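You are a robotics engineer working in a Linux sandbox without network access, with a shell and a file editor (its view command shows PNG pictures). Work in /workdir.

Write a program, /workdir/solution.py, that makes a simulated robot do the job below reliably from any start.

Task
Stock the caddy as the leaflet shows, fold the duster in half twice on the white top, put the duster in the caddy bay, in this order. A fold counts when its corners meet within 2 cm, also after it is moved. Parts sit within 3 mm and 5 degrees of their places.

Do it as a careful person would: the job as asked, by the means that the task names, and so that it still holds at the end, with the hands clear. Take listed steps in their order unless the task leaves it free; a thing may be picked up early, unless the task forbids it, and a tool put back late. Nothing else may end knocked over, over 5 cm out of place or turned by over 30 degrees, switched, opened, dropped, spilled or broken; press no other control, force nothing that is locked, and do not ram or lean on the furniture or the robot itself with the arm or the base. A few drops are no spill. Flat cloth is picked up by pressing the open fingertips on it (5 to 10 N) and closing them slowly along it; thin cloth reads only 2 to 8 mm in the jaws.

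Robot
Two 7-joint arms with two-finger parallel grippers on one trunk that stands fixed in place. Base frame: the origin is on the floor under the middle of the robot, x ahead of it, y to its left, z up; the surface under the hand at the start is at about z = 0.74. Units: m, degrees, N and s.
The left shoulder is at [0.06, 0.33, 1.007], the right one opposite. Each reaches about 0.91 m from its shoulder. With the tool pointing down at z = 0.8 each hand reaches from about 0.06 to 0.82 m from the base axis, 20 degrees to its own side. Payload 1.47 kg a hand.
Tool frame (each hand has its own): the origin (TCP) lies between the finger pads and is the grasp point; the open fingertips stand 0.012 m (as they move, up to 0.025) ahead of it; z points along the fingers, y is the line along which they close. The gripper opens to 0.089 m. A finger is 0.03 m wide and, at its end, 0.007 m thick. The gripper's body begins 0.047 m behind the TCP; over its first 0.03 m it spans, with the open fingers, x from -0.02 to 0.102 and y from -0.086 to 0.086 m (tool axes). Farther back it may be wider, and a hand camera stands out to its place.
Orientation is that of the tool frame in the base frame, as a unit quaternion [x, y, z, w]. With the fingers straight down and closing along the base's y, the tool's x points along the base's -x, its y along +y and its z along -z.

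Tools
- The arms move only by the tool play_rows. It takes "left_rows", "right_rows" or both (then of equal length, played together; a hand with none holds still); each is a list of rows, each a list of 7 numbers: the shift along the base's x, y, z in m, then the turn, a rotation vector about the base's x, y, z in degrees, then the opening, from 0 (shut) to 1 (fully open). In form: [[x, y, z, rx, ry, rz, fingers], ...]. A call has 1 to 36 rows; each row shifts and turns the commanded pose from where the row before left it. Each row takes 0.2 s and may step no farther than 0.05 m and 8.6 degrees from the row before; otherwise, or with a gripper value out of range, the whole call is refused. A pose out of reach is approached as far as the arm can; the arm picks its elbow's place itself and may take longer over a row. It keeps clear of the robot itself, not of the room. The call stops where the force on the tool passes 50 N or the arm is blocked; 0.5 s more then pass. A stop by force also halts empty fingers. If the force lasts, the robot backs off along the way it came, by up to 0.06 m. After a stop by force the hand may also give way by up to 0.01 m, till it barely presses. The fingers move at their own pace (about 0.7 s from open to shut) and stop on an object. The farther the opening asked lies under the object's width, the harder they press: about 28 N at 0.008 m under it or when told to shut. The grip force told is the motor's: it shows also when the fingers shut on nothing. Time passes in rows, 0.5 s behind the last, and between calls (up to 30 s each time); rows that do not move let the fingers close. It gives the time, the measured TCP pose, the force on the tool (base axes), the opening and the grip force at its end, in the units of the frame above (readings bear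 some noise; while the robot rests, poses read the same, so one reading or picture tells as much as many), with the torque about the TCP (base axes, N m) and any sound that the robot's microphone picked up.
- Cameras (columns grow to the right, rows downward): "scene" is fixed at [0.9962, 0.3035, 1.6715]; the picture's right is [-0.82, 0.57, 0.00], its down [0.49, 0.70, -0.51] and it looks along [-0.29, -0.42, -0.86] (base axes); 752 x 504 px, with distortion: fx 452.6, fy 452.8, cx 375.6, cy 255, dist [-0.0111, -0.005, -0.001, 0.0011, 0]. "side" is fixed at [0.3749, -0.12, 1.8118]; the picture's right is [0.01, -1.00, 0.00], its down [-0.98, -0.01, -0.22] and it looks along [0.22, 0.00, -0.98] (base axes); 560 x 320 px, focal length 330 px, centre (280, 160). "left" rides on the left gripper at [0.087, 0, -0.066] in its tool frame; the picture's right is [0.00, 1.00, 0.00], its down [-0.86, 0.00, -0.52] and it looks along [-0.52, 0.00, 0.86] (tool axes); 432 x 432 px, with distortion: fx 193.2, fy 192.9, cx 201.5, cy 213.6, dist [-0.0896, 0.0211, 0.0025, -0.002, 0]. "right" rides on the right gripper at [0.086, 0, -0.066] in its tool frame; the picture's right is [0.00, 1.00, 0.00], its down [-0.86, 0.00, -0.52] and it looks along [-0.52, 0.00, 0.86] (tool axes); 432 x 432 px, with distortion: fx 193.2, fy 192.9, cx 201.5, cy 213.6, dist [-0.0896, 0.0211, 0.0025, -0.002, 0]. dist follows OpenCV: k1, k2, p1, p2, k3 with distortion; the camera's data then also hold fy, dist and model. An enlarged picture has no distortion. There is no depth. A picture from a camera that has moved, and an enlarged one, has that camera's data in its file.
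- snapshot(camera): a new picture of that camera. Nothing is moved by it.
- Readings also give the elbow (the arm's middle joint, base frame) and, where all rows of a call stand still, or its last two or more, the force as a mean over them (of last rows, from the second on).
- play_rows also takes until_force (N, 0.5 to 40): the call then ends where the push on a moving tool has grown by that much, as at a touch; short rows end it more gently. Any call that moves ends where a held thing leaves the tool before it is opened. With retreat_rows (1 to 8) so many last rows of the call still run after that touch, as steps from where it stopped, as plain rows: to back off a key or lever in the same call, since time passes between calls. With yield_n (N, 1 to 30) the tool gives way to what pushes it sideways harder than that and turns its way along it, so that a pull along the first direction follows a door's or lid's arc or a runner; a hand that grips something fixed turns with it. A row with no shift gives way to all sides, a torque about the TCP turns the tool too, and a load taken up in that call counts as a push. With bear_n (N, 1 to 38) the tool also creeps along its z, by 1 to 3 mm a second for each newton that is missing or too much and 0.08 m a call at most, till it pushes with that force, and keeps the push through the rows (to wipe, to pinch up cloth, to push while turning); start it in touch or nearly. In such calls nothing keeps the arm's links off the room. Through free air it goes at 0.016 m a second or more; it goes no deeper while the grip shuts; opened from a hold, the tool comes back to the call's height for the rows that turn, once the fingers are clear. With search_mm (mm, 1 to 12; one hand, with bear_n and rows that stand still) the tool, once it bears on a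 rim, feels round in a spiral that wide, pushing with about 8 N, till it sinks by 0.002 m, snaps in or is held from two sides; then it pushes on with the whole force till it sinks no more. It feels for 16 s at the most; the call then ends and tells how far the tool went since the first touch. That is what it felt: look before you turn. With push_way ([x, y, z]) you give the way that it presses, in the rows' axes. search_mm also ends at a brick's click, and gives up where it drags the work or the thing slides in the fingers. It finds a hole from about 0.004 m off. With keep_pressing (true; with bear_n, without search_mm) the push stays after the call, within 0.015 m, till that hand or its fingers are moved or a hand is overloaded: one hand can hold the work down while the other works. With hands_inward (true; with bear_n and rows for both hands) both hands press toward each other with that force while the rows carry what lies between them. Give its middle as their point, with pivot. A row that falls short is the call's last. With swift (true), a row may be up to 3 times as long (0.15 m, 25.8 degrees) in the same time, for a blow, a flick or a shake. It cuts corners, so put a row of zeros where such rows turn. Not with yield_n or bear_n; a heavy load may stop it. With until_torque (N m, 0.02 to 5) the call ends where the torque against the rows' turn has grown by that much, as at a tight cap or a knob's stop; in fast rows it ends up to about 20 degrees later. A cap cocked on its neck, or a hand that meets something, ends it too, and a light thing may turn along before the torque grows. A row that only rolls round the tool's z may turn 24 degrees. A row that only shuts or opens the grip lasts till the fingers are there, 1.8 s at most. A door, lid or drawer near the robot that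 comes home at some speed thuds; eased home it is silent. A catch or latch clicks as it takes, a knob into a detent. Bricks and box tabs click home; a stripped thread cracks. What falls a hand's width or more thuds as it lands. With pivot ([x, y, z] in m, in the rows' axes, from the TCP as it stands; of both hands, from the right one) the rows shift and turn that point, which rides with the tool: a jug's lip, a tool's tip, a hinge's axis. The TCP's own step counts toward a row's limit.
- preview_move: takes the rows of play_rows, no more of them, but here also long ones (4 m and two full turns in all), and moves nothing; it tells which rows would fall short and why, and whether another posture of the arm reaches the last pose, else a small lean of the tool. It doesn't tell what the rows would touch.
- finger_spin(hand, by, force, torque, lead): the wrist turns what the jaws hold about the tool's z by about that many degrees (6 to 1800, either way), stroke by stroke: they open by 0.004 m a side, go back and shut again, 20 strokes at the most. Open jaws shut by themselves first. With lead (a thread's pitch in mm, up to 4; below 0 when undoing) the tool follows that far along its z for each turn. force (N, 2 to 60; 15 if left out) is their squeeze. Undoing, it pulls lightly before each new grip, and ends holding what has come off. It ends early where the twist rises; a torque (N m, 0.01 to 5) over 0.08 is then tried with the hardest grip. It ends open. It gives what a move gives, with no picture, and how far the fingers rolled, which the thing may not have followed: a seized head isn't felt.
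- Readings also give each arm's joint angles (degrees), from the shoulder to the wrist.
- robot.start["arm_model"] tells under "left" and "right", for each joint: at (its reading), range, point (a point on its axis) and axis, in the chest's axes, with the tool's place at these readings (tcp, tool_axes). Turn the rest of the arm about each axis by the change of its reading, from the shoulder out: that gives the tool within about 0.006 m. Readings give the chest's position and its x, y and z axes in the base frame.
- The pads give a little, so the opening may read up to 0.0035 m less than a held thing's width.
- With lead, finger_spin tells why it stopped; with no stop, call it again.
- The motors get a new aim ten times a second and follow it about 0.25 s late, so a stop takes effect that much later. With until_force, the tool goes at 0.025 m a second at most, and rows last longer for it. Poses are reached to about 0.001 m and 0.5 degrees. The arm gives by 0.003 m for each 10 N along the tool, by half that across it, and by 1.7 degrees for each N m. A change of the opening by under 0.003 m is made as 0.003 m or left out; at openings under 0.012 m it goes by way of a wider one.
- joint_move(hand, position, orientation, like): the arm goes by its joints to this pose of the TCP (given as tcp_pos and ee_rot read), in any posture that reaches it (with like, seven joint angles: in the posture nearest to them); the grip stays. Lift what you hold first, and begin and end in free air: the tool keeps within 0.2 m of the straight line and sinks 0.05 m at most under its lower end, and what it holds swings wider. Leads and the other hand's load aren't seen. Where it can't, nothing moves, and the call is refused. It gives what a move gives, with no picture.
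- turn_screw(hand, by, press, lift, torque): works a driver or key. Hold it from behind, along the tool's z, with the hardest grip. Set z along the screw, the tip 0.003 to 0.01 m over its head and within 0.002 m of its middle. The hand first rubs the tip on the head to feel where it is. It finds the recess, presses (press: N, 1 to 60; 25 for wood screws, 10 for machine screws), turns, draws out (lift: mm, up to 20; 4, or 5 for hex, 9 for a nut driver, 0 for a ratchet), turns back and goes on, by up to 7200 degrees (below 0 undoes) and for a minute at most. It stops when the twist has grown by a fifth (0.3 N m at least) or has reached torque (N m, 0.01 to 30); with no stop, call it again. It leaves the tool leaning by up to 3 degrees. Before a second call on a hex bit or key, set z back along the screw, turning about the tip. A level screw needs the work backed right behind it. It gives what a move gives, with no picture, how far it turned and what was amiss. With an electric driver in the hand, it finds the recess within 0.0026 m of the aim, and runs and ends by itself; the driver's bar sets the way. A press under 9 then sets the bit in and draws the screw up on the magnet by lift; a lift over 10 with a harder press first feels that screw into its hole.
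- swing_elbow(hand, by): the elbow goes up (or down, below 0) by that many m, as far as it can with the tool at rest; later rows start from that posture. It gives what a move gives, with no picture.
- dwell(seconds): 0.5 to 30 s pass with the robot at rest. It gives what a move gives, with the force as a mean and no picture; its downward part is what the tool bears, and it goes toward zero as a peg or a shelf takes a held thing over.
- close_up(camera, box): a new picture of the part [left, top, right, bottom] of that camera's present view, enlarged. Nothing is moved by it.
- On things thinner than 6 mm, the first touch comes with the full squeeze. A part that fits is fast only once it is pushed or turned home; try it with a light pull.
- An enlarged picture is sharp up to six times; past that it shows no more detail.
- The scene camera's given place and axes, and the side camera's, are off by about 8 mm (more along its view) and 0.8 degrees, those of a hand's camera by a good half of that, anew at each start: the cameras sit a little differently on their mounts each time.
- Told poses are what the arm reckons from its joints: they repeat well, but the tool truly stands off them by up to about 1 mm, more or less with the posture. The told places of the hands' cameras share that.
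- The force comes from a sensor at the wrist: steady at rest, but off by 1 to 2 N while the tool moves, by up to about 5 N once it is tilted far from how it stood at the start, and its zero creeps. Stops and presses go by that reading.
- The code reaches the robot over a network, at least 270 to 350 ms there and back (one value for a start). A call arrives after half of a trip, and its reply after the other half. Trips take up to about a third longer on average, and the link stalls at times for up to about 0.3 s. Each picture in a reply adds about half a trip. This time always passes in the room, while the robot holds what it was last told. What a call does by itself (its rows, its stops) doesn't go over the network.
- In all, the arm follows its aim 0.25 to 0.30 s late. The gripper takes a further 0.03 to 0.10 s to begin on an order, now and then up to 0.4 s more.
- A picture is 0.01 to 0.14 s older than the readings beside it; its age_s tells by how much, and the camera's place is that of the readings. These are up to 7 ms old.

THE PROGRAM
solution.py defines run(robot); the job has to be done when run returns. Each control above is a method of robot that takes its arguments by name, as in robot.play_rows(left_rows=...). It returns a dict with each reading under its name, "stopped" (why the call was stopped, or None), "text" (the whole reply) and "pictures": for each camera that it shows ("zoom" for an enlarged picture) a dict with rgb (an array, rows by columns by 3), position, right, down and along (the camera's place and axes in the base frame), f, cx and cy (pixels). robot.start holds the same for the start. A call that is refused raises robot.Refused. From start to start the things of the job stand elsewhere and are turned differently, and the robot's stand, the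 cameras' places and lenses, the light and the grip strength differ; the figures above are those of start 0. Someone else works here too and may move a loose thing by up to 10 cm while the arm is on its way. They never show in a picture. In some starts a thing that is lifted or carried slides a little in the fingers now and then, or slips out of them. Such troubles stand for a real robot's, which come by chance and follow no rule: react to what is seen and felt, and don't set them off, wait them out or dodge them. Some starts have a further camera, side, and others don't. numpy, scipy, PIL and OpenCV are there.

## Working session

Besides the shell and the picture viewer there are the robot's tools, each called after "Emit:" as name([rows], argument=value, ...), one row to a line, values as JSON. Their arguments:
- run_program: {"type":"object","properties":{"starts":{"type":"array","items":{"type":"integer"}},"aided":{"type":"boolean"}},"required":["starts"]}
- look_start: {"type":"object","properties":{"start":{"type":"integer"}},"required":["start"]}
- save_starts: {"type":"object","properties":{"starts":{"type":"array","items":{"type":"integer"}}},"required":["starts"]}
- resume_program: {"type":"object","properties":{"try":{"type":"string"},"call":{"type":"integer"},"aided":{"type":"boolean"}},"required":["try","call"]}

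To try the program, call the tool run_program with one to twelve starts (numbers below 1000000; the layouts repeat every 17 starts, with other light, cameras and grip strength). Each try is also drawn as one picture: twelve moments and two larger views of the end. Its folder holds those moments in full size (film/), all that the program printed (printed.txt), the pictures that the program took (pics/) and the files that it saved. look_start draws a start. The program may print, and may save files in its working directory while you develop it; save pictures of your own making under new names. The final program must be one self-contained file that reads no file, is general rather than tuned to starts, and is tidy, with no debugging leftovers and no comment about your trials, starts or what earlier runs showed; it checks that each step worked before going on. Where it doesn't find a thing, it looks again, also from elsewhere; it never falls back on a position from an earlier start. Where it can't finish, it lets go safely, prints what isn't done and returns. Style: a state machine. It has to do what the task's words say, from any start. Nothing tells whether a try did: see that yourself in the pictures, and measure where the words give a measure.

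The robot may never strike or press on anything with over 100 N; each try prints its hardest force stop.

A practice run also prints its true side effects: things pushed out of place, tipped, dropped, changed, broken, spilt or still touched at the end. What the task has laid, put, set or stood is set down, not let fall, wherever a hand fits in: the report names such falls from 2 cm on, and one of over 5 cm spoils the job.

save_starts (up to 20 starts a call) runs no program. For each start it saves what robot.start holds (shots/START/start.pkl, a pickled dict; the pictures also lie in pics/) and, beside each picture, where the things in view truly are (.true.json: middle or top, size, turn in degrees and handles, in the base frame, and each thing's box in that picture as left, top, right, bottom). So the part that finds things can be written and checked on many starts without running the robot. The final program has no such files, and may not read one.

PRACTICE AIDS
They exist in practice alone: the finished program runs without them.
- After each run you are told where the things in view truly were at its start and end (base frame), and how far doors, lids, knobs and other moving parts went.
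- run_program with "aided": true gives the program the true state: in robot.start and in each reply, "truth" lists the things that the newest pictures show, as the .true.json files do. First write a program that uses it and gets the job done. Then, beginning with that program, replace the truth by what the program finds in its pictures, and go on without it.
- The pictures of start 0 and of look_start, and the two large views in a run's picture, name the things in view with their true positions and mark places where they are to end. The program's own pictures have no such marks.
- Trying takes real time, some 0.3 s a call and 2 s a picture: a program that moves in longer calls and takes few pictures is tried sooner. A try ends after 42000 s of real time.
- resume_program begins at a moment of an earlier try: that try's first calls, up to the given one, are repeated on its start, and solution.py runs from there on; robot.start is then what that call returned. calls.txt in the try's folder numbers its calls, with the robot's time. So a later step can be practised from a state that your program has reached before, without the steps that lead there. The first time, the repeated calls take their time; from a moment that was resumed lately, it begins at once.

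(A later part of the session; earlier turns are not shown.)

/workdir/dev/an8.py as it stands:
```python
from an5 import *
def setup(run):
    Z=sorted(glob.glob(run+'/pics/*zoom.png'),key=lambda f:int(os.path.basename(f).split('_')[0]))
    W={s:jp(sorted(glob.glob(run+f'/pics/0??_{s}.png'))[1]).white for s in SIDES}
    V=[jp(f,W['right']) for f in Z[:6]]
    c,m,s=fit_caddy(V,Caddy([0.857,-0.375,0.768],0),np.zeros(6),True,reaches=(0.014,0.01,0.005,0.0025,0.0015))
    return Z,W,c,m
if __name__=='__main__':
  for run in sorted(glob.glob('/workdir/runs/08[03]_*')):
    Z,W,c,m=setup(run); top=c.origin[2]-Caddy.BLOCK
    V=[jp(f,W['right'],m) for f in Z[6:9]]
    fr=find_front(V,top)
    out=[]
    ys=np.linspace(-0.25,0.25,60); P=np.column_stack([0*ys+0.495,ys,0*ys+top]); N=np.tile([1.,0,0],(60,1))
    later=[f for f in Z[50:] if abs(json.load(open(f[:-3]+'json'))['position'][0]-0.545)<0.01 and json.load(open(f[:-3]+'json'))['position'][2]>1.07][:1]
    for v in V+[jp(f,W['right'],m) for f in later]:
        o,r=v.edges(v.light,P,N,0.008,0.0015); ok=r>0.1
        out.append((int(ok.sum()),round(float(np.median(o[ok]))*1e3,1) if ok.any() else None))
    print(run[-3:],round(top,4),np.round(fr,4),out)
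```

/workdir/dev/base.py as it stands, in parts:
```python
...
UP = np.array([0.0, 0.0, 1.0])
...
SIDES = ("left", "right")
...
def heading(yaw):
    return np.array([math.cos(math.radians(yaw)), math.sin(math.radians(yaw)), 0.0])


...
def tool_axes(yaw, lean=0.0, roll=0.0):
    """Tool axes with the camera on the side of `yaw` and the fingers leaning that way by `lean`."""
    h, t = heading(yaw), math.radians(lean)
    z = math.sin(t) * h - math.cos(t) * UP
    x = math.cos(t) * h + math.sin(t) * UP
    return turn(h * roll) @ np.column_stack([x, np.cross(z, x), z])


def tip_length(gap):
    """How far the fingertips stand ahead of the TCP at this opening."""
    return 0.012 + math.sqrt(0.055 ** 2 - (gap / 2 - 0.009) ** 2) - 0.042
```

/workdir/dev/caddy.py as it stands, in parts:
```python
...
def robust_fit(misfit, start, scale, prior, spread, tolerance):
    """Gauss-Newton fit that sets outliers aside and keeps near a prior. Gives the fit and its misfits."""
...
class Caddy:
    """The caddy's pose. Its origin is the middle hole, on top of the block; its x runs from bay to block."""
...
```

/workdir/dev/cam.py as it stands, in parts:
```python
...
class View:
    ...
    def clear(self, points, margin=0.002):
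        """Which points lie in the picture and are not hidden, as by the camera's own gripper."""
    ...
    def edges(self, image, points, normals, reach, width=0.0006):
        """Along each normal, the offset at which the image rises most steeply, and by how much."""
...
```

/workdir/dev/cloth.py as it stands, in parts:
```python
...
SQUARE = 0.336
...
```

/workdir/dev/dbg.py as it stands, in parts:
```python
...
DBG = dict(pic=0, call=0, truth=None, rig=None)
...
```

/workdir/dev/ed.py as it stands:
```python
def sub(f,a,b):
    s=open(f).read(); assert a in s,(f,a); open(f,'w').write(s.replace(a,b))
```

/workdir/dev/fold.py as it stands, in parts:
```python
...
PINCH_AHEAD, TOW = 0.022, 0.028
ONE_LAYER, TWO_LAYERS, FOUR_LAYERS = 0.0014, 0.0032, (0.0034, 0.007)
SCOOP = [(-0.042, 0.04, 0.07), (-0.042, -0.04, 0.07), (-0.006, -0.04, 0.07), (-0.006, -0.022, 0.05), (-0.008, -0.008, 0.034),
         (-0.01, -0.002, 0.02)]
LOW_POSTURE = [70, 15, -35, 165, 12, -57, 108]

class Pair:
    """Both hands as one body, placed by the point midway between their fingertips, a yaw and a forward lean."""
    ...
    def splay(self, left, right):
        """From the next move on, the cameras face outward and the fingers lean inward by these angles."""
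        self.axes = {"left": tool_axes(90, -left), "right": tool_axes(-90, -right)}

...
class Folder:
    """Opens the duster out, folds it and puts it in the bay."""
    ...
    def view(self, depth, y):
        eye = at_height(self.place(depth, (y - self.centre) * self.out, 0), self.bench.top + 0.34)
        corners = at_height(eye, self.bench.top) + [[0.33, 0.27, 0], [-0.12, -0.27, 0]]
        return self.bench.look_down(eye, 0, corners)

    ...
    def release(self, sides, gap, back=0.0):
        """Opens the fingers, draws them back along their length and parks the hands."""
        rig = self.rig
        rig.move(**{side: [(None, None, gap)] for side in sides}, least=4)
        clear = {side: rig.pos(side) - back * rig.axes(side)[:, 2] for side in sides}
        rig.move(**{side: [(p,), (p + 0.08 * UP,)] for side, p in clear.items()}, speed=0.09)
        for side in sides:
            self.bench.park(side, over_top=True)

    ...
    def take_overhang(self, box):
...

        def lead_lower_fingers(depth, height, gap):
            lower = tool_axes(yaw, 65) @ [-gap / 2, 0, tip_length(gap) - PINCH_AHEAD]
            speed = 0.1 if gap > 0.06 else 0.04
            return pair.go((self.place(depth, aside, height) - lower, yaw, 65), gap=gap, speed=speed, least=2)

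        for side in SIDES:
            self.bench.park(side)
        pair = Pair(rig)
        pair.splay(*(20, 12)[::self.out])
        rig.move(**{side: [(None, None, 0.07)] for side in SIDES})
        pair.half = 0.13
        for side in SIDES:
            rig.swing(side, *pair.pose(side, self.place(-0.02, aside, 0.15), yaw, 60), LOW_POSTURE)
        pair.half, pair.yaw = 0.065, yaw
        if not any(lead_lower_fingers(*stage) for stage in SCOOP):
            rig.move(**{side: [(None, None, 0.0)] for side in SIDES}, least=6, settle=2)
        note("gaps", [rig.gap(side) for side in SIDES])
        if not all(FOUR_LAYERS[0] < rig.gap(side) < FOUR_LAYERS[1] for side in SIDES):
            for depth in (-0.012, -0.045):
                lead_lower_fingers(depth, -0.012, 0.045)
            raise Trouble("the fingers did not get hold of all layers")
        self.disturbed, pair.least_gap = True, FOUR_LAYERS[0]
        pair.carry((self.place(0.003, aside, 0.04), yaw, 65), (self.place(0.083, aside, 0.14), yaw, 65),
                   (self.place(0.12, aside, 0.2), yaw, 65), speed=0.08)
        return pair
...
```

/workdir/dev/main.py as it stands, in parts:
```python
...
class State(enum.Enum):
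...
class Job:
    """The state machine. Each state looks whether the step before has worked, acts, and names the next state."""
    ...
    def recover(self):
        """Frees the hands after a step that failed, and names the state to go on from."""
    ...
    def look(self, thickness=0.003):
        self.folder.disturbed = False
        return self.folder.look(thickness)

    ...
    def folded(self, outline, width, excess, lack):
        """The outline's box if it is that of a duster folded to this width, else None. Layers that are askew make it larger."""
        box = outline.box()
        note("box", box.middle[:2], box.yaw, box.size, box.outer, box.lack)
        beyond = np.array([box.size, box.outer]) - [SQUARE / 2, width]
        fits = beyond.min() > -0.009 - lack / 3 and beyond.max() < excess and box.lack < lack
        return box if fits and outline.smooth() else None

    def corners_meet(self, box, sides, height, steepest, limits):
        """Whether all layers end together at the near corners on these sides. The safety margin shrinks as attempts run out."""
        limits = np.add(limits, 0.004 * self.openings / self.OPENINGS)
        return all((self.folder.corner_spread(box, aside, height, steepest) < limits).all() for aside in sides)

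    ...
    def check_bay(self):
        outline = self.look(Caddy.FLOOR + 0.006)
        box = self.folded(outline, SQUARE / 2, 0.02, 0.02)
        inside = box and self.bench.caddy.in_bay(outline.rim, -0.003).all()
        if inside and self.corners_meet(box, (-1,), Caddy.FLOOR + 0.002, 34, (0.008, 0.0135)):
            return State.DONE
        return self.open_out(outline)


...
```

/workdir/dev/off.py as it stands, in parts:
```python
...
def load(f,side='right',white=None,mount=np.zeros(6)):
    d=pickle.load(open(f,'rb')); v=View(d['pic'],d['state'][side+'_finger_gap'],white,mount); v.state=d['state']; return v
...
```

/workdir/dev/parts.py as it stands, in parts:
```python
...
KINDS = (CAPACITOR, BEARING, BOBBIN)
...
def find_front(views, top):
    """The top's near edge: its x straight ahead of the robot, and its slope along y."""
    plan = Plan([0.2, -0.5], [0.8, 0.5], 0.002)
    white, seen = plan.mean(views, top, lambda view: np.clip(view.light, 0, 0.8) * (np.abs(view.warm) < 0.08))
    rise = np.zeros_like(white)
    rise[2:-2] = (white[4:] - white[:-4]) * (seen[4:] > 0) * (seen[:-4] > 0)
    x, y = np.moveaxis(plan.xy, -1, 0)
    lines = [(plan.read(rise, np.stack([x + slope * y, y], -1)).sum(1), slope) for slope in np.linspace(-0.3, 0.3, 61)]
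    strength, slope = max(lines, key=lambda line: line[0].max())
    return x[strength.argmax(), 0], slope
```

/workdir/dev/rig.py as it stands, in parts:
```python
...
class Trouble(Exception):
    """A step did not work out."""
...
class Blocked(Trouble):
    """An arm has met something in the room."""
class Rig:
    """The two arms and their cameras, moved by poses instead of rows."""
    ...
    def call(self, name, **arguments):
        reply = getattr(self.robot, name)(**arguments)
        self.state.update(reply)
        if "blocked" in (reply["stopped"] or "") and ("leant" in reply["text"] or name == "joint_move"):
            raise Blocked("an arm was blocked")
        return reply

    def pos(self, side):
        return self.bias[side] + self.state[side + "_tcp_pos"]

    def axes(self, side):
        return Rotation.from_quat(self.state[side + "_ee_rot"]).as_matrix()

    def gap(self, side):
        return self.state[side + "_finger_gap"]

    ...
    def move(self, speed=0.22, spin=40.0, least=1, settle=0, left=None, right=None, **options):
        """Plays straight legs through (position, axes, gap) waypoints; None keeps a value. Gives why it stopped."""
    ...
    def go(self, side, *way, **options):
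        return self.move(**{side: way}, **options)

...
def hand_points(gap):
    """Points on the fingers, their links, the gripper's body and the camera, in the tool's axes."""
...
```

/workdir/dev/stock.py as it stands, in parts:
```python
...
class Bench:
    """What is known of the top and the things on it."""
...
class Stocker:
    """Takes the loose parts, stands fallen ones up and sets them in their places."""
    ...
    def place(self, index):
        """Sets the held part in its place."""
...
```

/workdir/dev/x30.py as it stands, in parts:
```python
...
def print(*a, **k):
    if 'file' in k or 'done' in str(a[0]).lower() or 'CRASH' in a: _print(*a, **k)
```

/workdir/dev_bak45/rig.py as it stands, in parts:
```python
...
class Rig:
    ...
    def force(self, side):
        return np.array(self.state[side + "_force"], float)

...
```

Emit:
resume_program(try="083_start122", call=501)

```text
start 122: the program ran to its end; ended at 1099 s after 0 calls; force stops 0; side effects: none; picture: runs/084_start122/film.png
truly, at the start (base frame, m): spare capacitor middle [0.548, -0.193, 0.766], turned -87.0 degrees; spare capacitor middle [0.653, -0.166, 0.766], turned -114.0 degrees; spare capacitor middle [0.678, 0.064, 0.766], turned -128.0 degrees; spare capacitor middle [0.766, -0.102, 0.766], turned -54.0 degrees; spare capacitor middle [0.764, -0.191, 0.766], turned -120.0 degrees; spare bearing middle [0.706, -0.071, 0.745], turned -85.0 degrees; spare bearing middle [0.596, -0.124, 0.745], turned -72.0 degrees; spare bearing middle [0.54, -0.128, 0.745], turned -92.0 degrees; rubber bobbin middle [0.624, -0.019, 0.753], turned -110.0 degrees; rubber bobbin middle [0.822, -0.156, 0.753], turned -71.0 degrees; duster middle [0.671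, 0.211, 0.761], its own corners [[0.72, 0.25, 0.741], [0.786, 0.159, 0.742], [0.646, 0.246, 0.792], [0.588, 0.315, 0.744]], 22% lying open; white top top [0.845, -0.065, 0.74], turned -90.0 degrees; caddy bay top [0.649, -0.375, 0.746], turned -90.0 degrees; wooden caddy middle [0.71, -0.375, 0.769], turned -90.0 degrees
truly, at the end (base frame, m): spare capacitor middle [0.857, -0.423, 0.772], turned -120.0 degrees; spare capacitor middle [0.857, -0.375, 0.772], turned -120.0 degrees; spare capacitor middle [0.857, -0.47, 0.772], turned -150.0 degrees; spare capacitor middle [0.857, -0.326, 0.772], turned -63.0 degrees; spare capacitor middle [0.857, -0.278, 0.772], turned -127.0 degrees; spare bearing middle [0.798, -0.326, 0.773], turned -102.0 degrees; spare bearing middle [0.798, -0.278, 0.773], turned -78.0 degrees; spare bearing middle [0.798, -0.374, 0.773], turned -105.0 degrees; rubber bobbin middle [0.798, -0.422, 0.781], turned -127.0 degrees; rubber bobbin middle [0.799, -0.47, 0.781], turned -78.0 degrees; duster middle [0.55, -0.023, 0.743], its own corners [[0.482, -0.105, 0.737], [0.468, -0.101, 0.744], [0.47, -0.101, 0.732], [0.477, -0.104, 0.736]], 26% lying open; white top top [0.845, -0.065, 0.74], turned -90.0 degrees; caddy bay top [0.65, -0.375, 0.746], turned -90.0 degrees; wooden caddy middle [0.71, -0.375, 0.769], turned -90.0 degrees
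time_s: 1098.4
left_tcp_pos: [0.4845, 0.0541, 0.7452]
left_ee_rot: [0.653, 0.524, 0.268, 0.476]
left_force: [3.0, 0.3, -8.3]
left_torque: [-0.05, 0.06, -0.06]
left_finger_gap: 0.0512
left_grasp_force: 2.8
left_joint angles: [59.9, 58.0, -16.4, 140.4, 20.4, -76.4, 120.1]
left_elbow: [0.2111, 0.099, 1.119]
right_tcp_pos: [0.4863, -0.088, 0.7439]
right_ee_rot: [0.633, -0.553, 0.315, -0.44]
right_force: [11.8, 0.7, -13.8]
right_torque: [0.25, -0.22, 0.32]
right_finger_gap: 0.0508
right_grasp_force: 0.7
right_joint angles: [71.8, 60.5, -25.3, 143.6, 28.5, -69.7, 128.0]
right_elbow: [0.1679, -0.0728, 1.11]
left joints allow a turn about the tool's z of: [20.0, -170.0]
right joints allow a turn about the tool's z of: [110.0, -360.0]
chest position: [0.0006, -0.0, 1.007]
chest axes: [[1.0, 0.0, -0.0007], [0.0, 1.0, 0.0], [0.0007, 0.0, 1.0]]
```

```bash
cd /workdir/dev; cat > x31.py <<'E'

def rebuilt(robot, start, first, front):
    class R: pass
    R.start = pickle.load(open(f'/workdir/shots/{start}/start.pkl', 'rb'))
    rig = Rig(R); rig.robot = robot; rig.state.update(robot.start)
    for s in SIDES: rig.asked[s] = rig.gap(s) if rig.gap(s) > 0.015 else 0.0
    b = Bench(rig)
    W, origin, yaw, m = pickle.load(open(f'/workdir/dev/setup{start}.pkl', 'rb'))
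    rig.mount['right'] = m; rig.white.update(W)
    b.caddy = Caddy(origin, yaw); b.top = origin[2] - Caddy.BLOCK; b.front = front
    b.seated = {(k, i) for k in KINDS for i in k.seats}
    DBG['truth'] = robot.start.get('truth'); DBG['call'] = first; DBG['rig'] = rig
    job = Job.__new__(Job)
    job.rig, job.bench, job.stocker, job.folder = rig, b, Stocker(b), Folder(b)
    job.setbacks = job.openings = job.repeats = job.lays = 0; job.by_edge = False
    return job
E
cat > x32.py <<'E'

def run(robot):
    job = rebuilt(robot, 122, 501, (0.498, 0.0)); rig, f = job.rig, job.folder
    pair = Pair(rig); aside = pair.middle[1] - f.centre
    pair.splay(20, 12); pair.half, pair.yaw = 0.065, 0.0
    for s in SIDES:
        P = rig.pos(s) + hand_points(0.05) @ rig.axes(s).T
        P = P[P[:, 2] < 0.735]; print(s, 'foremost low point', P[P[:, 0].argmax()])
    for depth in (-0.012, -0.045):
        lower = tool_axes(0, 65) @ [-0.045 / 2, 0, tip_length(0.045) - PINCH_AHEAD]
        print(pair.go((f.place(depth, aside, -0.012) - lower, 0, 65), gap=0.045, speed=0.04, least=2), rig.force('left'), rig.force('right'))
E
python3 - <<'E'
from an8 import *
for s in (122,114):
    Z,W,c,m=setup(f'/workdir/runs/083_start{s}'); pickle.dump((W,c.origin,c.yaw,m),open(f'setup{s}.pkl','wb'))
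E
./mk base.py cam.py caddy.py parts.py rig.py stock.py cloth.py fold.py main.py dbg.py x31.py x32.py
```

```text
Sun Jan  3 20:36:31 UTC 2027
```

Emit:
save_starts(starts=[122,114])

```text
shots/122: start.pkl, pics/000_scene.true.json, pics/000_right.true.json, pics/000_left.true.json, pics/000_side.true.json
shots/114: start.pkl, pics/000_scene.true.json, pics/000_right.true.json, pics/000_left.true.json, pics/000_side.true.json
```

Emit:
resume_program(try="083_start122", call=501)

```text
start 122: the program ran to its end; ended at 1102 s after 2 calls; force stops 1, the hardest at 65 N; side effects: none; picture: runs/086_start122/film.png
truly, at the start (base frame, m): spare capacitor middle [0.548, -0.193, 0.766], turned -87.0 degrees; spare capacitor middle [0.653, -0.166, 0.766], turned -114.0 degrees; spare capacitor middle [0.678, 0.064, 0.766], turned -128.0 degrees; spare capacitor middle [0.766, -0.102, 0.766], turned -54.0 degrees; spare capacitor middle [0.764, -0.191, 0.766], turned -120.0 degrees; spare bearing middle [0.706, -0.071, 0.745], turned -85.0 degrees; spare bearing middle [0.596, -0.124, 0.745], turned -72.0 degrees; spare bearing middle [0.54, -0.128, 0.745], turned -92.0 degrees; rubber bobbin middle [0.624, -0.019, 0.753], turned -110.0 degrees; rubber bobbin middle [0.822, -0.156, 0.753], turned -71.0 degrees; duster middle [0.671, 0.211, 0.761], its own corners [[0.72, 0.25, 0.741], [0.786, 0.159, 0.742], [0.646, 0.246, 0.792], [0.588, 0.315, 0.744]], 22% lying open; white top top [0.845, -0.065, 0.74], turned -90.0 degrees; caddy bay top [0.649, -0.375, 0.746], turned -90.0 degrees; wooden caddy middle [0.71, -0.375, 0.769], turned -90.0 degrees
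truly, at the end (base frame, m): spare capacitor middle [0.857, -0.423, 0.772], turned -120.0 degrees; spare capacitor middle [0.857, -0.375, 0.772], turned -120.0 degrees; spare capacitor middle [0.857, -0.47, 0.772], turned -150.0 degrees; spare capacitor middle [0.857, -0.326, 0.772], turned -63.0 degrees; spare capacitor middle [0.857, -0.278, 0.772], turned -127.0 degrees; spare bearing middle [0.798, -0.326, 0.773], turned -102.0 degrees; spare bearing middle [0.798, -0.278, 0.773], turned -78.0 degrees; spare bearing middle [0.798, -0.374, 0.773], turned -105.0 degrees; rubber bobbin middle [0.798, -0.422, 0.781], turned -127.0 degrees; rubber bobbin middle [0.799, -0.47, 0.781], turned -78.0 degrees; duster middle [0.55, -0.023, 0.743], its own corners [[0.482, -0.105, 0.737], [0.468, -0.101, 0.744], [0.47, -0.101, 0.732], [0.477, -0.104, 0.736]], 26% lying open; white top top [0.845, -0.065, 0.74], turned -90.0 degrees; caddy bay top [0.65, -0.375, 0.746], turned -90.0 degrees; wooden caddy middle [0.71, -0.375, 0.769], turned -90.0 degrees
left foremost low point [0.4973 0.0598 0.7108]
right foremost low point [ 0.499  -0.0983  0.711 ]
stopped in row 3 (right hand): the force on the tool passed its limit at 65 N (the readings are from after the stop); the commanded pose is now the measured one [0.  0.4 0.5] [ 3.2 -1.3 -5.9]
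None [0.1 0.1 0.5] [ 0.6 -2.1 -0.2]
```

```bash
cd /workdir/dev; python3 - <<'E'
from ed import sub
sub('parts.py','''    return x[strength.argmax(), 0], slope
''','''    edge = np.column_stack([x[strength.argmax(), 0] + slope * y[0], y[0], np.full(len(y[0]), top)])
    fits = [view.edges(view.light, edge, np.tile(heading(0), (len(edge), 1)), 0.008, 0.0015) for view in views]
    points = np.vstack([(edge + offset[:, None] * heading(0))[rise > 0.1] for offset, rise in fits])
    rough, scale = np.array([x[strength.argmax(), 0], slope]), np.array([0.001, 0.004])
    return robust_fit(lambda line: points[:, 0] - line[0] - line[1] * points[:, 1], rough, scale, rough, 3 * scale, 0.001)[0]
''')
sub('fold.py','''SCOOP = [(-0.042, 0.04, 0.07), (-0.042, -0.04, 0.07), (-0.006, -0.04, 0.07), (-0.006, -0.022, 0.05), (-0.008, -0.008, 0.034),
         (-0.01, -0.002, 0.02)]
''','''DIVE = [(-0.042, 0.04, 0.07), (-0.042, -0.04, 0.07), (-0.008, -0.04, 0.07)]
SCOOP = [(-0.008, -0.022, 0.05), (-0.009, -0.008, 0.034), (-0.0105, -0.002, 0.02)]
''')
sub('fold.py','''        def lead_lower_fingers(depth, height, gap):
            lower = tool_axes(yaw, 65) @ [-gap / 2, 0, tip_length(gap) - PINCH_AHEAD]
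            speed = 0.1 if gap > 0.06 else 0.04
            return pair.go((self.place(depth, aside, height) - lower, yaw, 65), gap=gap, speed=speed, least=2)
''','''        def lead_lower_fingers(stages, **options):
            for depth, height, gap in stages:
                lower = tool_axes(yaw, 65) @ [-gap / 2, 0, tip_length(gap) - PINCH_AHEAD]
                if pair.go((self.place(depth, aside, height) - lower, yaw, 65), gap=gap, least=2, **options):
                    self.bench.front[0] -= 0.002
                    back_out("the fingers met the top's edge")

        def back_out(why):
            rig.move(**{side: [(None, None, max(rig.asked[side], 0.03))] for side in SIDES}, least=2)
            rig.move(**{side: [(rig.pos(side) - 0.04 * heading(yaw),)] for side in SIDES}, speed=0.04)
            raise Trouble(why)
''')
sub('fold.py','''        if not any(lead_lower_fingers(*stage) for stage in SCOOP):
            rig.move(**{side: [(None, None, 0.0)] for side in SIDES}, least=6, settle=2)
''','''        lead_lower_fingers(DIVE, speed=0.1)
        lead_lower_fingers(SCOOP, speed=0.025, until_force=8)
        rig.move(**{side: [(None, None, 0.0)] for side in SIDES}, least=6, settle=2)
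''')
sub('fold.py','''            for depth in (-0.012, -0.045):
                lead_lower_fingers(depth, -0.012, 0.045)
            raise Trouble("the fingers did not get hold of all layers")
''','''            back_out("the fingers did not get hold of all layers")
''')
sub('fold.py','(p + 0.08 * UP,)] for side, p in clear.items()}, speed=0.09)','(p + 0.14 * UP,)] for side, p in clear.items()}, speed=0.09)')
sub('rig.py','''        if "blocked" in (reply["stopped"] or "") and ("leant" in reply["text"] or name == "joint_move"):
            raise Blocked("an arm was blocked")
''','''        stopped = reply["stopped"] or ""
        if "passed its limit" in stopped or ("blocked" in stopped and ("leant" in reply["text"] or name == "joint_move")):
            raise Blocked(f"{name} {stopped}")
''')
sub('main.py','''        """Whether all layers end together at the near corners on these sides. The safety margin shrinks as attempts run out."""
        limits = np.add(limits, 0.004 * self.openings / self.OPENINGS)
''','''        """Whether all layers end together at the near corners on these sides. The last attempts do with less margin."""
        limits = np.add(limits, np.interp(self.openings / self.OPENINGS, (0.6, 1.0), (0.0, 0.004)))
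''')
sub('main.py','''        outline = self.look(Caddy.FLOOR + 0.006)
        box = self.folded(outline, SQUARE / 2, 0.02, 0.02)''','''        outline = self.look(Caddy.FLOOR + 0.006)
        box = self.folded(outline, SQUARE / 2, 0.0165, 0.02)''')
E
python3 an8.py | cut -c1-36 | paste - - -
cat > x32.py <<'E'

def run(robot):
    job = rebuilt(robot, 122, 501, np.array([0.5005, 0.0])); rig, f = job.rig, job.folder
    rig.move(**{side: [(rig.pos(side) - 0.04 * heading(0),)] for side in SIDES}, speed=0.04)
    job.state = State.STOW
    job.state = job.recover(); job.OPENINGS = 1; DBG['cloth'] = True
    job.run()
E
./mk base.py cam.py caddy.py parts.py rig.py stock.py cloth.py fold.py main.py dbg.py x31.py x32.py
```

```text
102 0.7401 [ 0.4943 -0.0028] [(20, -	103 0.7397 [0.4953 0.0052] [(21, -0.	104 0.7396 [0.4948 0.0019] [(22, -0.
105 0.7399 [ 0.4956 -0.0033] [(23, 0	106 0.7395 [0.4963 0.0039] [(22, 0.8	107 0.7397 [ 0.4948 -0.0005] [(21, -
108 0.7405 [0.4969 0.0015] [(21, 1.9	109 0.7389 [ 0.4961 -0.007 ] [(21, 1	110 0.7396 [0.4968 0.0074] [(21, 1.7
111 0.7404 [0.4951 0.0069] [(23, -0.	112 0.7399 [0.4951 0.005 ] [(20, -0.	113 0.7404 [0.4961 0.0002] [(21, 1.2
114 0.7402 [0.4944 0.0025] [(22, -0.	115 0.7398 [0.4958 0.0003] [(21, 0.8	116 0.7386 [ 0.4968 -0.0006] [(22, 1
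117 0.7402 [0.4939 0.0028] [(21, -1.	118 0.7402 [0.4962 0.0004] [(22, 1.0	119 0.74 [0.4948 0.0018] [(20, -0.6)
120 0.74 [0.4963 0.0041] [(21, 0.7),	121 0.7401 [0.4961 0.0096] [(21, 0.5	122 0.7394 [0.4961 0.0008] [(20, 1.1
123 0.7394 [0.4963 0.0076] [(22, 0.8	124 0.7395 [ 0.4934 -0.0039] [(21, -	125 0.7392 [ 0.4941 -0.0008] [(21, -
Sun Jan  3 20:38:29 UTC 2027
```

Emit:
resume_program(try="083_start122", call=501, aided=true)

```text
start 122: the program ran to its end; ended at 1345 s after 101 calls; force stops 0; side effects: none; picture: runs/087_start122/film.png
truly, at the start (base frame, m): spare capacitor middle [0.548, -0.193, 0.766], turned -87.0 degrees; spare capacitor middle [0.653, -0.166, 0.766], turned -114.0 degrees; spare capacitor middle [0.678, 0.064, 0.766], turned -128.0 degrees; spare capacitor middle [0.766, -0.102, 0.766], turned -54.0 degrees; spare capacitor middle [0.764, -0.191, 0.766], turned -120.0 degrees; spare bearing middle [0.706, -0.071, 0.745], turned -85.0 degrees; spare bearing middle [0.596, -0.124, 0.745], turned -72.0 degrees; spare bearing middle [0.54, -0.128, 0.745], turned -92.0 degrees; rubber bobbin middle [0.624, -0.019, 0.753], turned -110.0 degrees; rubber bobbin middle [0.822, -0.156, 0.753], turned -71.0 degrees; duster middle [0.671, 0.211, 0.761], its own corners [[0.72, 0.25, 0.741], [0.786, 0.159, 0.742], [0.646, 0.246, 0.792], [0.588, 0.315, 0.744]], 22% lying open; white top top [0.845, -0.065, 0.74], turned -90.0 degrees; caddy bay top [0.649, -0.375, 0.746], turned -90.0 degrees; wooden caddy middle [0.71, -0.375, 0.769], turned -90.0 degrees
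truly, at the end (base frame, m): spare capacitor middle [0.857, -0.423, 0.772], turned -120.0 degrees; spare capacitor middle [0.857, -0.375, 0.772], turned -120.0 degrees; spare capacitor middle [0.857, -0.47, 0.772], turned -150.0 degrees; spare capacitor middle [0.857, -0.326, 0.772], turned -63.0 degrees; spare capacitor middle [0.857, -0.278, 0.772], turned -127.0 degrees; spare bearing middle [0.798, -0.326, 0.773], turned -102.0 degrees; spare bearing middle [0.798, -0.278, 0.773], turned -78.0 degrees; spare bearing middle [0.798, -0.374, 0.773], turned -105.0 degrees; rubber bobbin middle [0.798, -0.422, 0.781], turned -127.0 degrees; rubber bobbin middle [0.799, -0.47, 0.781], turned -78.0 degrees; duster middle [0.653, 0.193, 0.749], its own corners [[0.676, 0.03, 0.756], [0.632, 0.229, 0.742], [0.481, 0.254, 0.735], [0.677, 0.039, 0.756]], 45% lying open; white top top [0.845, -0.065, 0.74], turned -90.0 degrees; caddy bay top [0.65, -0.375, 0.746], turned -90.0 degrees; wooden caddy middle [0.71, -0.375, 0.769], turned -90.0 degrees
STOW: the fingers met the top's edge
STOW: the fingers met the top's edge
Not done: the duster is not folded twice and in the bay.
```

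```bash
cd /workdir; d=$(ls -d runs/* | tail -1); echo $d; sed -E 's/J\[[^]]*\]//g' $d/log.txt | cut -c1-230
```

```text
runs/087_start122
502 play_ t1100.3/7 |l[0.4427 0.0533 0.7497] F[-0.4  0.   0.2] g50.5/0  |r[ 0.4423 -0.088   0.7495] F[ 0.6 -1.9  0. ] g50.5/0   
503 play_ t1102.0/9 |l[0.4429 0.0532 0.7497] F[-0.4  0.2  0.4] g50.5/0   
504 play_ t1104.6/11 |l[0.4429 0.0533 0.8893] F[0.1 0.7 0. ] g50.5/0   
505 joint t1108.7/14 |l[0.6297 0.3691 1.0781] F[-0.2  0.3  0.3] g50.5/0   
506 play_ t1110.3/15 |r[ 0.4426 -0.0881  0.7493] F[ 0.4 -1.9 -0.2] g50.5/0   
507 play_ t1113.0/17 |r[ 0.4422 -0.0883  0.889 ] F[ 0.6 -2.4 -0.2] g50.5/0   
508 joint t1116.4/20 |r[ 0.6304 -0.3706  1.0797] F[ 0.5 -1.4 -0.4] g50.5/0   
  # STATE STOW 1116.4
509 play_ t1120.5/23 |r[0.5094 0.1192 0.9802] F[ 0.4 -1.3  0. ] g88.8/0   
510 pic right ([[0.482, -0.105, 0.737], [0.468, -0.101, 0.744], [0.47, -0.101, 0.732], [0.477, -0.104, 0.736]], 0.26)
511 play_ t1122.8/25 |r[0.6183 0.1394 0.9781] F[ 0.6 -1.3 -0.2] g88.8/0   
512 pic right ([[0.482, -0.105, 0.737], [0.468, -0.101, 0.744], [0.47, -0.101, 0.732], [0.477, -0.104, 0.736]], 0.26)
513 play_ t1126.8/29 |r[ 0.4583 -0.0786  0.9788] F[ 0.1 -1.5 -0.2] g88.8/0   
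514 pic right ([[0.482, -0.105, 0.737], [0.468, -0.101, 0.744], [0.47, -0.101, 0.732], [0.477, -0.104, 0.736]], 0.26)
  # outline 0.25 True [ 0.5531 -0.0195]
  # box [ 0.5528 -0.0191] 0.1726 [0.1665 0.1682] [0.1707 0.174 ] 0.0037
  # smooth [0.0217]
515 joint t1131.7/34 |l[0.46   0.3294 1.079 ] F[0.1 0.2 0.3] g50.5/0   
516 joint t1133.8/36 |r[ 0.4604 -0.3304  1.0792] F[ 0.6 -1.2 -0.3] g88.8/0   
517 play_ t1135.1/37 |l[0.4602 0.3293 1.079 ] F[-0.3  0.2  0.5] g70.3/0  |r[ 0.4604 -0.3299  1.0795] F[ 0.7 -1.2 -0.2] g70.0/0   
518 joint t1138.2/39 |l[0.4631 0.1177 0.9   ] F[0.  0.6 0.2] g70.3/0   
519 joint t1141.3/42 |r[ 0.4624 -0.1533  0.9011] F[ 0.7 -2.  -0.1] g70.0/0   
520 play_ t1143.4/43 |l[0.4577 0.0538 0.8179] F[-0.1  0.1  0.4] g70.3/0  |r[ 0.4564 -0.0888  0.8183] F[ 0.3 -1.9 -0.1] g70.0/0   
521 play_ t1145.0/45 |l[0.4574 0.0529 0.7374] F[-0.3 -0.2  0.2] g70.3/0  |r[ 0.4573 -0.0887  0.7387] F[ 0.6 -2.2  0.2] g70.0/0   
522 play_ t1147.1/47 |l[0.4903 0.0531 0.7388] F[-0.1  0.3  0.4] g70.3/0  |r[ 0.4909 -0.089   0.7389] F[ 0.5 -2.3  0. ] g70.0/0   
523 play_ t1148.8/51 |l[0.4856 0.0538 0.7437] F[-1.8 -0.2 -1.6] g50.5/1  |r[ 0.4857 -0.089   0.7447] F[ 1.3 -1.8 -2.8] g50.5/1  TOUCH 
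524 play_ t1150.1/53 |l[0.4856 0.0538 0.7438] F[-3.1  0.1 -2.4] g50.8/2  |r[ 0.4859 -0.089   0.7449] F[ 0.1 -4.6 -3.7] g50.8/2   
525 play_ t1152.8/57 |l[0.4476 0.0533 0.7447] F[-0.1  0.   0.3] g50.2/0  |r[ 0.4456 -0.0888  0.7458] F[ 0.5 -2.1 -0.2] g50.2/0   
  # TROUBLE the fingers met the top's edge
526 play_ t1154.4/58 |l[0.4476 0.0533 0.7447] F[-0.4  0.2  0.3] g50.2/0   
527 play_ t1157.1/59 |l[0.4469 0.0546 0.8849] F[-0.3  0.1  0.2] g50.2/0   
528 joint t1160.5/62 |l[0.6293 0.37   1.0788] F[-0.1  0.2  0.4] g50.2/0   
529 play_ t1162.1/64 |r[ 0.4456 -0.0887  0.7458] F[ 0.5 -2.2  0.1] g50.2/0   
530 play_ t1164.8/66 |r[ 0.4462 -0.0888  0.8852] F[ 0.3 -2.   0.3] g50.2/0   
531 joint t1168.1/68 |r[ 0.6302 -0.3703  1.0801] F[ 0.4 -1.8  0. ] g50.2/0   
  # STATE STOW 1168.1
532 play_ t1170.8/70 |r[ 0.5076 -0.0184  0.9778] F[ 0.6 -1.5  0.3] g88.8/0   
533 pic right ([[0.482, -0.105, 0.737], [0.468, -0.101, 0.744], [0.47, -0.101, 0.732], [0.477, -0.104, 0.736]], 0.26)
  # outline 0.24 True [ 0.5536 -0.0199]
  # box [ 0.5536 -0.0196] 0.0202 [0.1656 0.1665] [0.168 0.17 ] 0.0022
  # smooth [0.0306]
534 joint t1173.8/73 |l[0.4597 0.3294 1.0794] F[0.1 0.2 0.7] g50.2/0   
535 joint t1176.0/75 |r[ 0.4597 -0.3306  1.0795] F[ 0.5 -1.4  0.1] g88.8/0   
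536 play_ t1177.3/76 |l[0.4603 0.3292 1.079 ] F[0.  0.1 0.4] g70.0/0  |r[ 0.4602 -0.3301  1.0796] F[ 0.5 -1.1  0.1] g69.6/0   
537 joint t1180.4/78 |l[0.4602 0.1176 0.8986] F[-0.1  0.3  0.4] g70.0/0   
538 joint t1183.4/80 |r[ 0.46   -0.1549  0.9008] F[ 0.7 -1.9  0.1] g69.6/0   
539 play_ t1186.4/82 |l[0.4548 0.0529 0.8184] F[0.3 0.4 0. ] g70.0/0  |r[ 0.4555 -0.0889  0.8183] F[ 0.3 -2.2  0.2] g69.6/0   
540 play_ t1188.3/84 |l[0.4571 0.0525 0.7387] F[-0.2 -0.1  0.2] g70.0/0  |r[ 0.4551 -0.0892  0.7394] F[ 0.6 -2.   0.2] g69.6/0   
541 play_ t1190.4/85 |l[0.4894 0.0529 0.7385] F[0.  0.2 0.1] g70.0/0  |r[ 0.4877 -0.0896  0.7378] F[ 0.3 -1.7  0.3] g69.6/0   
542 play_ t1192.2/90 |l[0.4818 0.053  0.7459] F[-3.1  1.   1.2] g50.2/0  |r[ 0.482  -0.0891  0.7483] F[ 0.5 -2.1  0.2] g50.5/0  TOUCH 
543 play_ t1193.5/91 |l[0.4819 0.053  0.746 ] F[-3.6  1.4  0.9] g50.2/1  |r[ 0.482  -0.0891  0.7482] F[ 0.6 -2.2  0.2] g50.5/0   
544 play_ t1195.3/94 |l[0.4439 0.0529 0.7458] F[0.1 0.3 0.1] g49.5/0  |r[ 0.4419 -0.0897  0.7487] F[ 0.3 -1.8  0.1] g50.5/0   
  # TROUBLE the fingers met the top's edge
545 play_ t1197.0/96 |l[0.4443 0.053  0.7457] F[0.1 0.1 0.2] g49.5/0   
546 play_ t1199.7/98 |l[0.4437 0.0532 0.8849] F[-0.1  0.3 -0.1] g49.5/0   
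547 joint t1203.0/100 |l[0.6297 0.3696 1.0793] F[-0.2  0.2  0.4] g49.5/0   
548 play_ t1204.6/101 |r[ 0.4422 -0.0897  0.7485] F[ 0.4 -2.3  0.4] g50.5/0   
549 play_ t1207.3/103 |r[ 0.4423 -0.0894  0.8885] F[ 0.6 -2.2  0. ] g50.5/0   
550 joint t1210.6/105 |r[ 0.6297 -0.3704  1.0798] F[ 0.3 -1.3  0. ] g50.5/0   
  # STATE STOW 1210.6
551 play_ t1214.1/108 |r[ 0.5058 -0.021   0.9795] F[ 0.5 -1.3  0.3] g88.8/0   
552 pic right ([[0.482, -0.105, 0.737], [0.468, -0.101, 0.744], [0.47, -0.101, 0.732], [0.477, -0.104, 0.736]], 0.26)
  # outline 0.25 True [ 0.5543 -0.0199]
  # box [ 0.5542 -0.0196] -0.1229 [0.166  0.1668] [0.1712 0.1701] 0.0024
  # smooth [0.0322]
553 joint t1217.1/111 |l[0.4596 0.3292 1.0785] F[0.  0.1 0.2] g49.5/0   
554 joint t1220.1/113 |r[ 0.4606 -0.3305  1.0791] F[ 0.6 -1.4  0.5] g88.8/0   
555 play_ t1221.3/114 |l[0.4598 0.3293 1.0787] F[-0.5  0.5  0. ] g69.6/0  |r[ 0.4605 -0.3306  1.0802] F[ 0.5 -1.1  0.2] g69.6/0   
556 joint t1224.5/117 |l[0.4585 0.1169 0.8991] F[0.2 0.  0.5] g69.6/0   
557 joint t1227.5/119 |r[ 0.4579 -0.1547  0.8998] F[ 0.6 -2.   0.2] g69.6/0   
558 play_ t1229.7/120 |l[0.4537 0.0532 0.819 ] F[-0.3  0.2  0.5] g69.6/0  |r[ 0.453  -0.0892  0.8191] F[ 0.5 -2.2  0.4] g69.6/0   
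559 play_ t1231.6/122 |l[0.4532 0.0519 0.7379] F[-0.6  0.4  0.5] g69.6/0  |r[ 0.4533 -0.0889  0.7388] F[ 0.7 -1.8  0.4] g69.6/0   
560 play_ t1232.9/123 |l[0.4889 0.0538 0.7378] F[0.4 0.2 0.4] g69.6/0  |r[ 0.4868 -0.0897  0.7388] F[ 0.5 -2.2  0.3] g69.6/0   
561 play_ t1234.5/126 |l[0.4793 0.0524 0.7506] F[-0.1  0.4  0.6] g50.2/0  |r[ 0.4784 -0.0893  0.7493] F[ 0.5 -1.9  0.4] g50.2/0   
562 play_ t1235.8/131 |l[0.4741 0.0532 0.7555] F[0.2 0.1 0.2] g34.0/0  |r[ 0.4736 -0.0884  0.7562] F[ 0.9 -1.9  0.3] g34.0/0   
563 play_ t1237.1/137 |l[0.4682 0.0528 0.7568] F[0.  0.2 0.3] g20.1/0  |r[ 0.4681 -0.0892  0.7572] F[ 0.7 -2.   0.3] g20.1/0   
564 play_ t1240.6/162 |l[0.4684 0.053  0.7569] F[ 0.7 -0.2  2. ] g4.3/28  |r[ 0.4687 -0.0893  0.7578] F[ 0.9 -2.   2.7] g4.3/28   
  # gaps [0.0043, 0.0043]
565 play_ t1245.0/195 |l[0.5975 0.0535 0.9477] F[-0.1 -0.3  0.2] g4.3/27  |r[ 0.5966 -0.0892  0.9485] F[ 0.5 -1.8  0.1] g4.3/28   
566 play_ t1249.9/234 |l[ 0.6925 -0.2912  0.9475] F[ 0.8 -1.8 -0.3] g4.3/27  |r[ 0.6878 -0.4311  0.948 ] F[ 0.3 -0.2  0.6] g4.3/28   
567 swing t1251.5/246 |r[ 0.6877 -0.4314  0.9482] F[-0.1  0.   0.8] g4.3/28   ['right hand out of reach, approached as far as the arm can: row 1']
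  # over bay
568 play_ t1256.0/287 |l[ 0.5959 -0.2906  0.782 ] F[ 0.1 -2.3 -0.6] g4.3/27  |r[ 0.5953 -0.4313  0.7862] F[1.  1.1 2.2] g4.3/28   
569 play_ t1258.3/309 |l[ 0.5962 -0.29    0.7825] F[0.1 0.4 0.7] g21.5/0  |r[ 0.5943 -0.4324  0.7849] F[ 0.8 -1.4  0.1] g22.1/0   
570 play_ t1261.8/325 |l[ 0.5729 -0.2562  0.966 ] F[-0.1  0.4 -0.1] g21.5/0  |r[ 0.5663 -0.4306  0.9783] F[ 0.6 -1.5  0.1] g22.1/0   
571 joint t1265.4/327 |l[0.6293 0.37   1.0788] F[0.1 0.1 0.3] g21.5/0   
572 joint t1269.3/330 |r[ 0.6305 -0.3702  1.0799] F[ 0.5 -1.6  0.2] g22.1/0   
  # STATE CHECK_BAY 1269.3
573 play_ t1271.0/332 |r[ 0.504  -0.3749  0.9785] F[ 0.2 -1.4  0.1] g88.8/0   
574 pic right ([[0.56, -0.443, 0.747], [0.567, -0.44, 0.762], [0.566, -0.44, 0.75], [0.568, -0.442, 0.749]], 0.26)
  # outline 0.25 True [ 0.6544 -0.3743]
  # box [ 0.6541 -0.3749] -8.5965 [0.1647 0.1681] [0.1739 0.1736] 0.0045
  # smooth [0.0299]
575 joint t1273.9/335 |l[0.4592 0.3291 1.0782] F[0.  0.1 0.3] g21.5/0   
576 play_ t1279.3/338 |r[ 0.5461 -0.4562  0.8582] F[ 0.4 -1.4  0.1] g88.8/0   
577 pic right ([[0.56, -0.443, 0.747], [0.567, -0.44, 0.762], [0.566, -0.44, 0.75], [0.568, -0.442, 0.749]], 0.26)
  # CORNER [0.5601, -0.4457] -143.6 34 [ 1.6 14. ]
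578 joint t1283.9/342 |r[ 0.4599 -0.3304  1.0793] F[ 0.5 -1.6  0.4] g88.8/0   
579 play_ t1286.2/344 |r[ 0.6646 -0.3743  0.9797] F[ 0.4 -1.5  0.6] g88.8/0   
580 pic right ([[0.56, -0.443, 0.747], [0.567, -0.44, 0.762], [0.566, -0.44, 0.75], [0.568, -0.442, 0.749]], 0.26)
  # BY DRAW
  # tips [([0.584, -0.28], 0.68), ([0.562, -0.44], 0.54), ([0.742, -0.304], 0.56), ([0.724, -0.466], 0.5)]
581 joint t1289.6/348 |r[ 0.46   -0.3307  1.08  ] F[ 0.8 -1.7  0.4] g88.8/0   
582 play_ t1294.2/352 |l[ 0.5944 -0.3092  0.8465] F[-0.1  0.4  0.4] g47.2/0   
583 pic left ([[0.56, -0.443, 0.747], [0.567, -0.44, 0.762], [0.566, -0.44, 0.75], [0.568, -0.442, 0.749]], 0.26)
  # pinch left [ 0.596 -0.31 ] -30 35 1.0
584 play_ t1299.0/362 |l[ 0.5936 -0.3101  0.7778] F[-1.2 -0.7  4.5] g43.2/1   
585 play_ t1300.6/375 |l[ 0.5939 -0.3106  0.7772] F[-2.3  0.6  7.2] g43.6/1   
586 play_ t1303.9/404 |l[ 0.5953 -0.3106  0.7784] F[-0.8  0.5  7.6] g2.3/25   
587 play_ t1305.8/423 |l[ 0.5947 -0.3093  0.7794] F[ 0.3 -1.1  2.8] g2.3/25   
  # gaps [0.0023]
588 play_ t1311.0/463 |l[ 0.606  -0.1094  1.1878] F[0.  0.2 0.1] g2.3/24   
589 play_ t1316.9/493 |l[0.6461 0.3392 0.7807] F[-0.3 -0.5  1.3] g2.3/24   
590 play_ t1320.6/513 |r[0.5054 0.0794 0.9789] F[ 0.6 -1.6  0.5] g88.8/0   
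591 pic right ([[0.676, 0.031, 0.756], [0.632, 0.23, 0.742], [0.481, 0.254, 0.735], [0.677, 0.04, 0.756]], 0.44)
  # tail [0.682 0.032] 0.3097
592 play_ t1323.9/528 |l[0.6455 0.3399 0.7801] F[-0.6  0.6  0.5] g49.5/0   
593 play_ t1326.5/533 |l[0.6459 0.3402 0.9202] F[0.1 0.2 0. ] g49.5/0   
594 joint t1328.1/534 |l[0.6292 0.3696 1.0785] F[0.  0.8 0. ] g49.5/0   
595 play_ t1329.8/535 |l[0.6296 0.3695 1.0787] F[-0.3  0.5  0.1] g49.5/0   
596 play_ t1332.5/537 |l[0.6296 0.3696 1.2185] F[-0.1  0.6  0.3] g49.5/0   
597 joint t1334.0/538 |l[0.6299 0.3691 1.0791] F[0.  0.1 0.6] g49.5/0   
598 play_ t1336.4/540 |r[0.5052 0.0799 0.9791] F[ 0.5 -1.3  0.5] g88.8/0   
599 play_ t1339.1/542 |r[0.505  0.0792 1.1184] F[ 0.6 -1.7  0.2] g88.8/0   
600 joint t1341.5/543 |r[ 0.6303 -0.3707  1.0798] F[ 0.6 -1.5  0.4] g88.8/0   
601 joint t1343.2/545 |l[0.4598 0.3296 1.0789] F[0.  0.  0.2] g49.5/0   
602 joint t1345.1/546 |r[ 0.4602 -0.3307  1.0794] F[ 0.8 -1.7  0.1] g88.8/0   
```

```bash
cd /workdir/dev; python3 - <<'E'
import cv2,glob,os,json,numpy as np
ims=[]
for s,n,tag in ((114,1349,'rej 18'),(117,684,'rej 16'),(121,3081,'rej 20'),(124,1568,'rej 17'),(122,2448,'15 true24'),(119,822,'12 true19'),(117,1599,'12 true16'),(120,2021,'12 true15')):
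    f=[f for k in range(n+1,n+8) for f in glob.glob(f'/workdir/runs/083_start{s}/pics/{k:03d}_zoom.png')][0]
    im=cv2.resize(cv2.imread(f),(340,340),interpolation=cv2.INTER_AREA); cv2.putText(im,f'{s} {tag}',(2,16),0,0.55,(0,0,255),1); ims.append(im)
cv2.imwrite('/tmp/m.png',np.vstack([np.hstack(ims[:4]),np.hstack(ims[4:])]))
E
```

```text
(no output)
```

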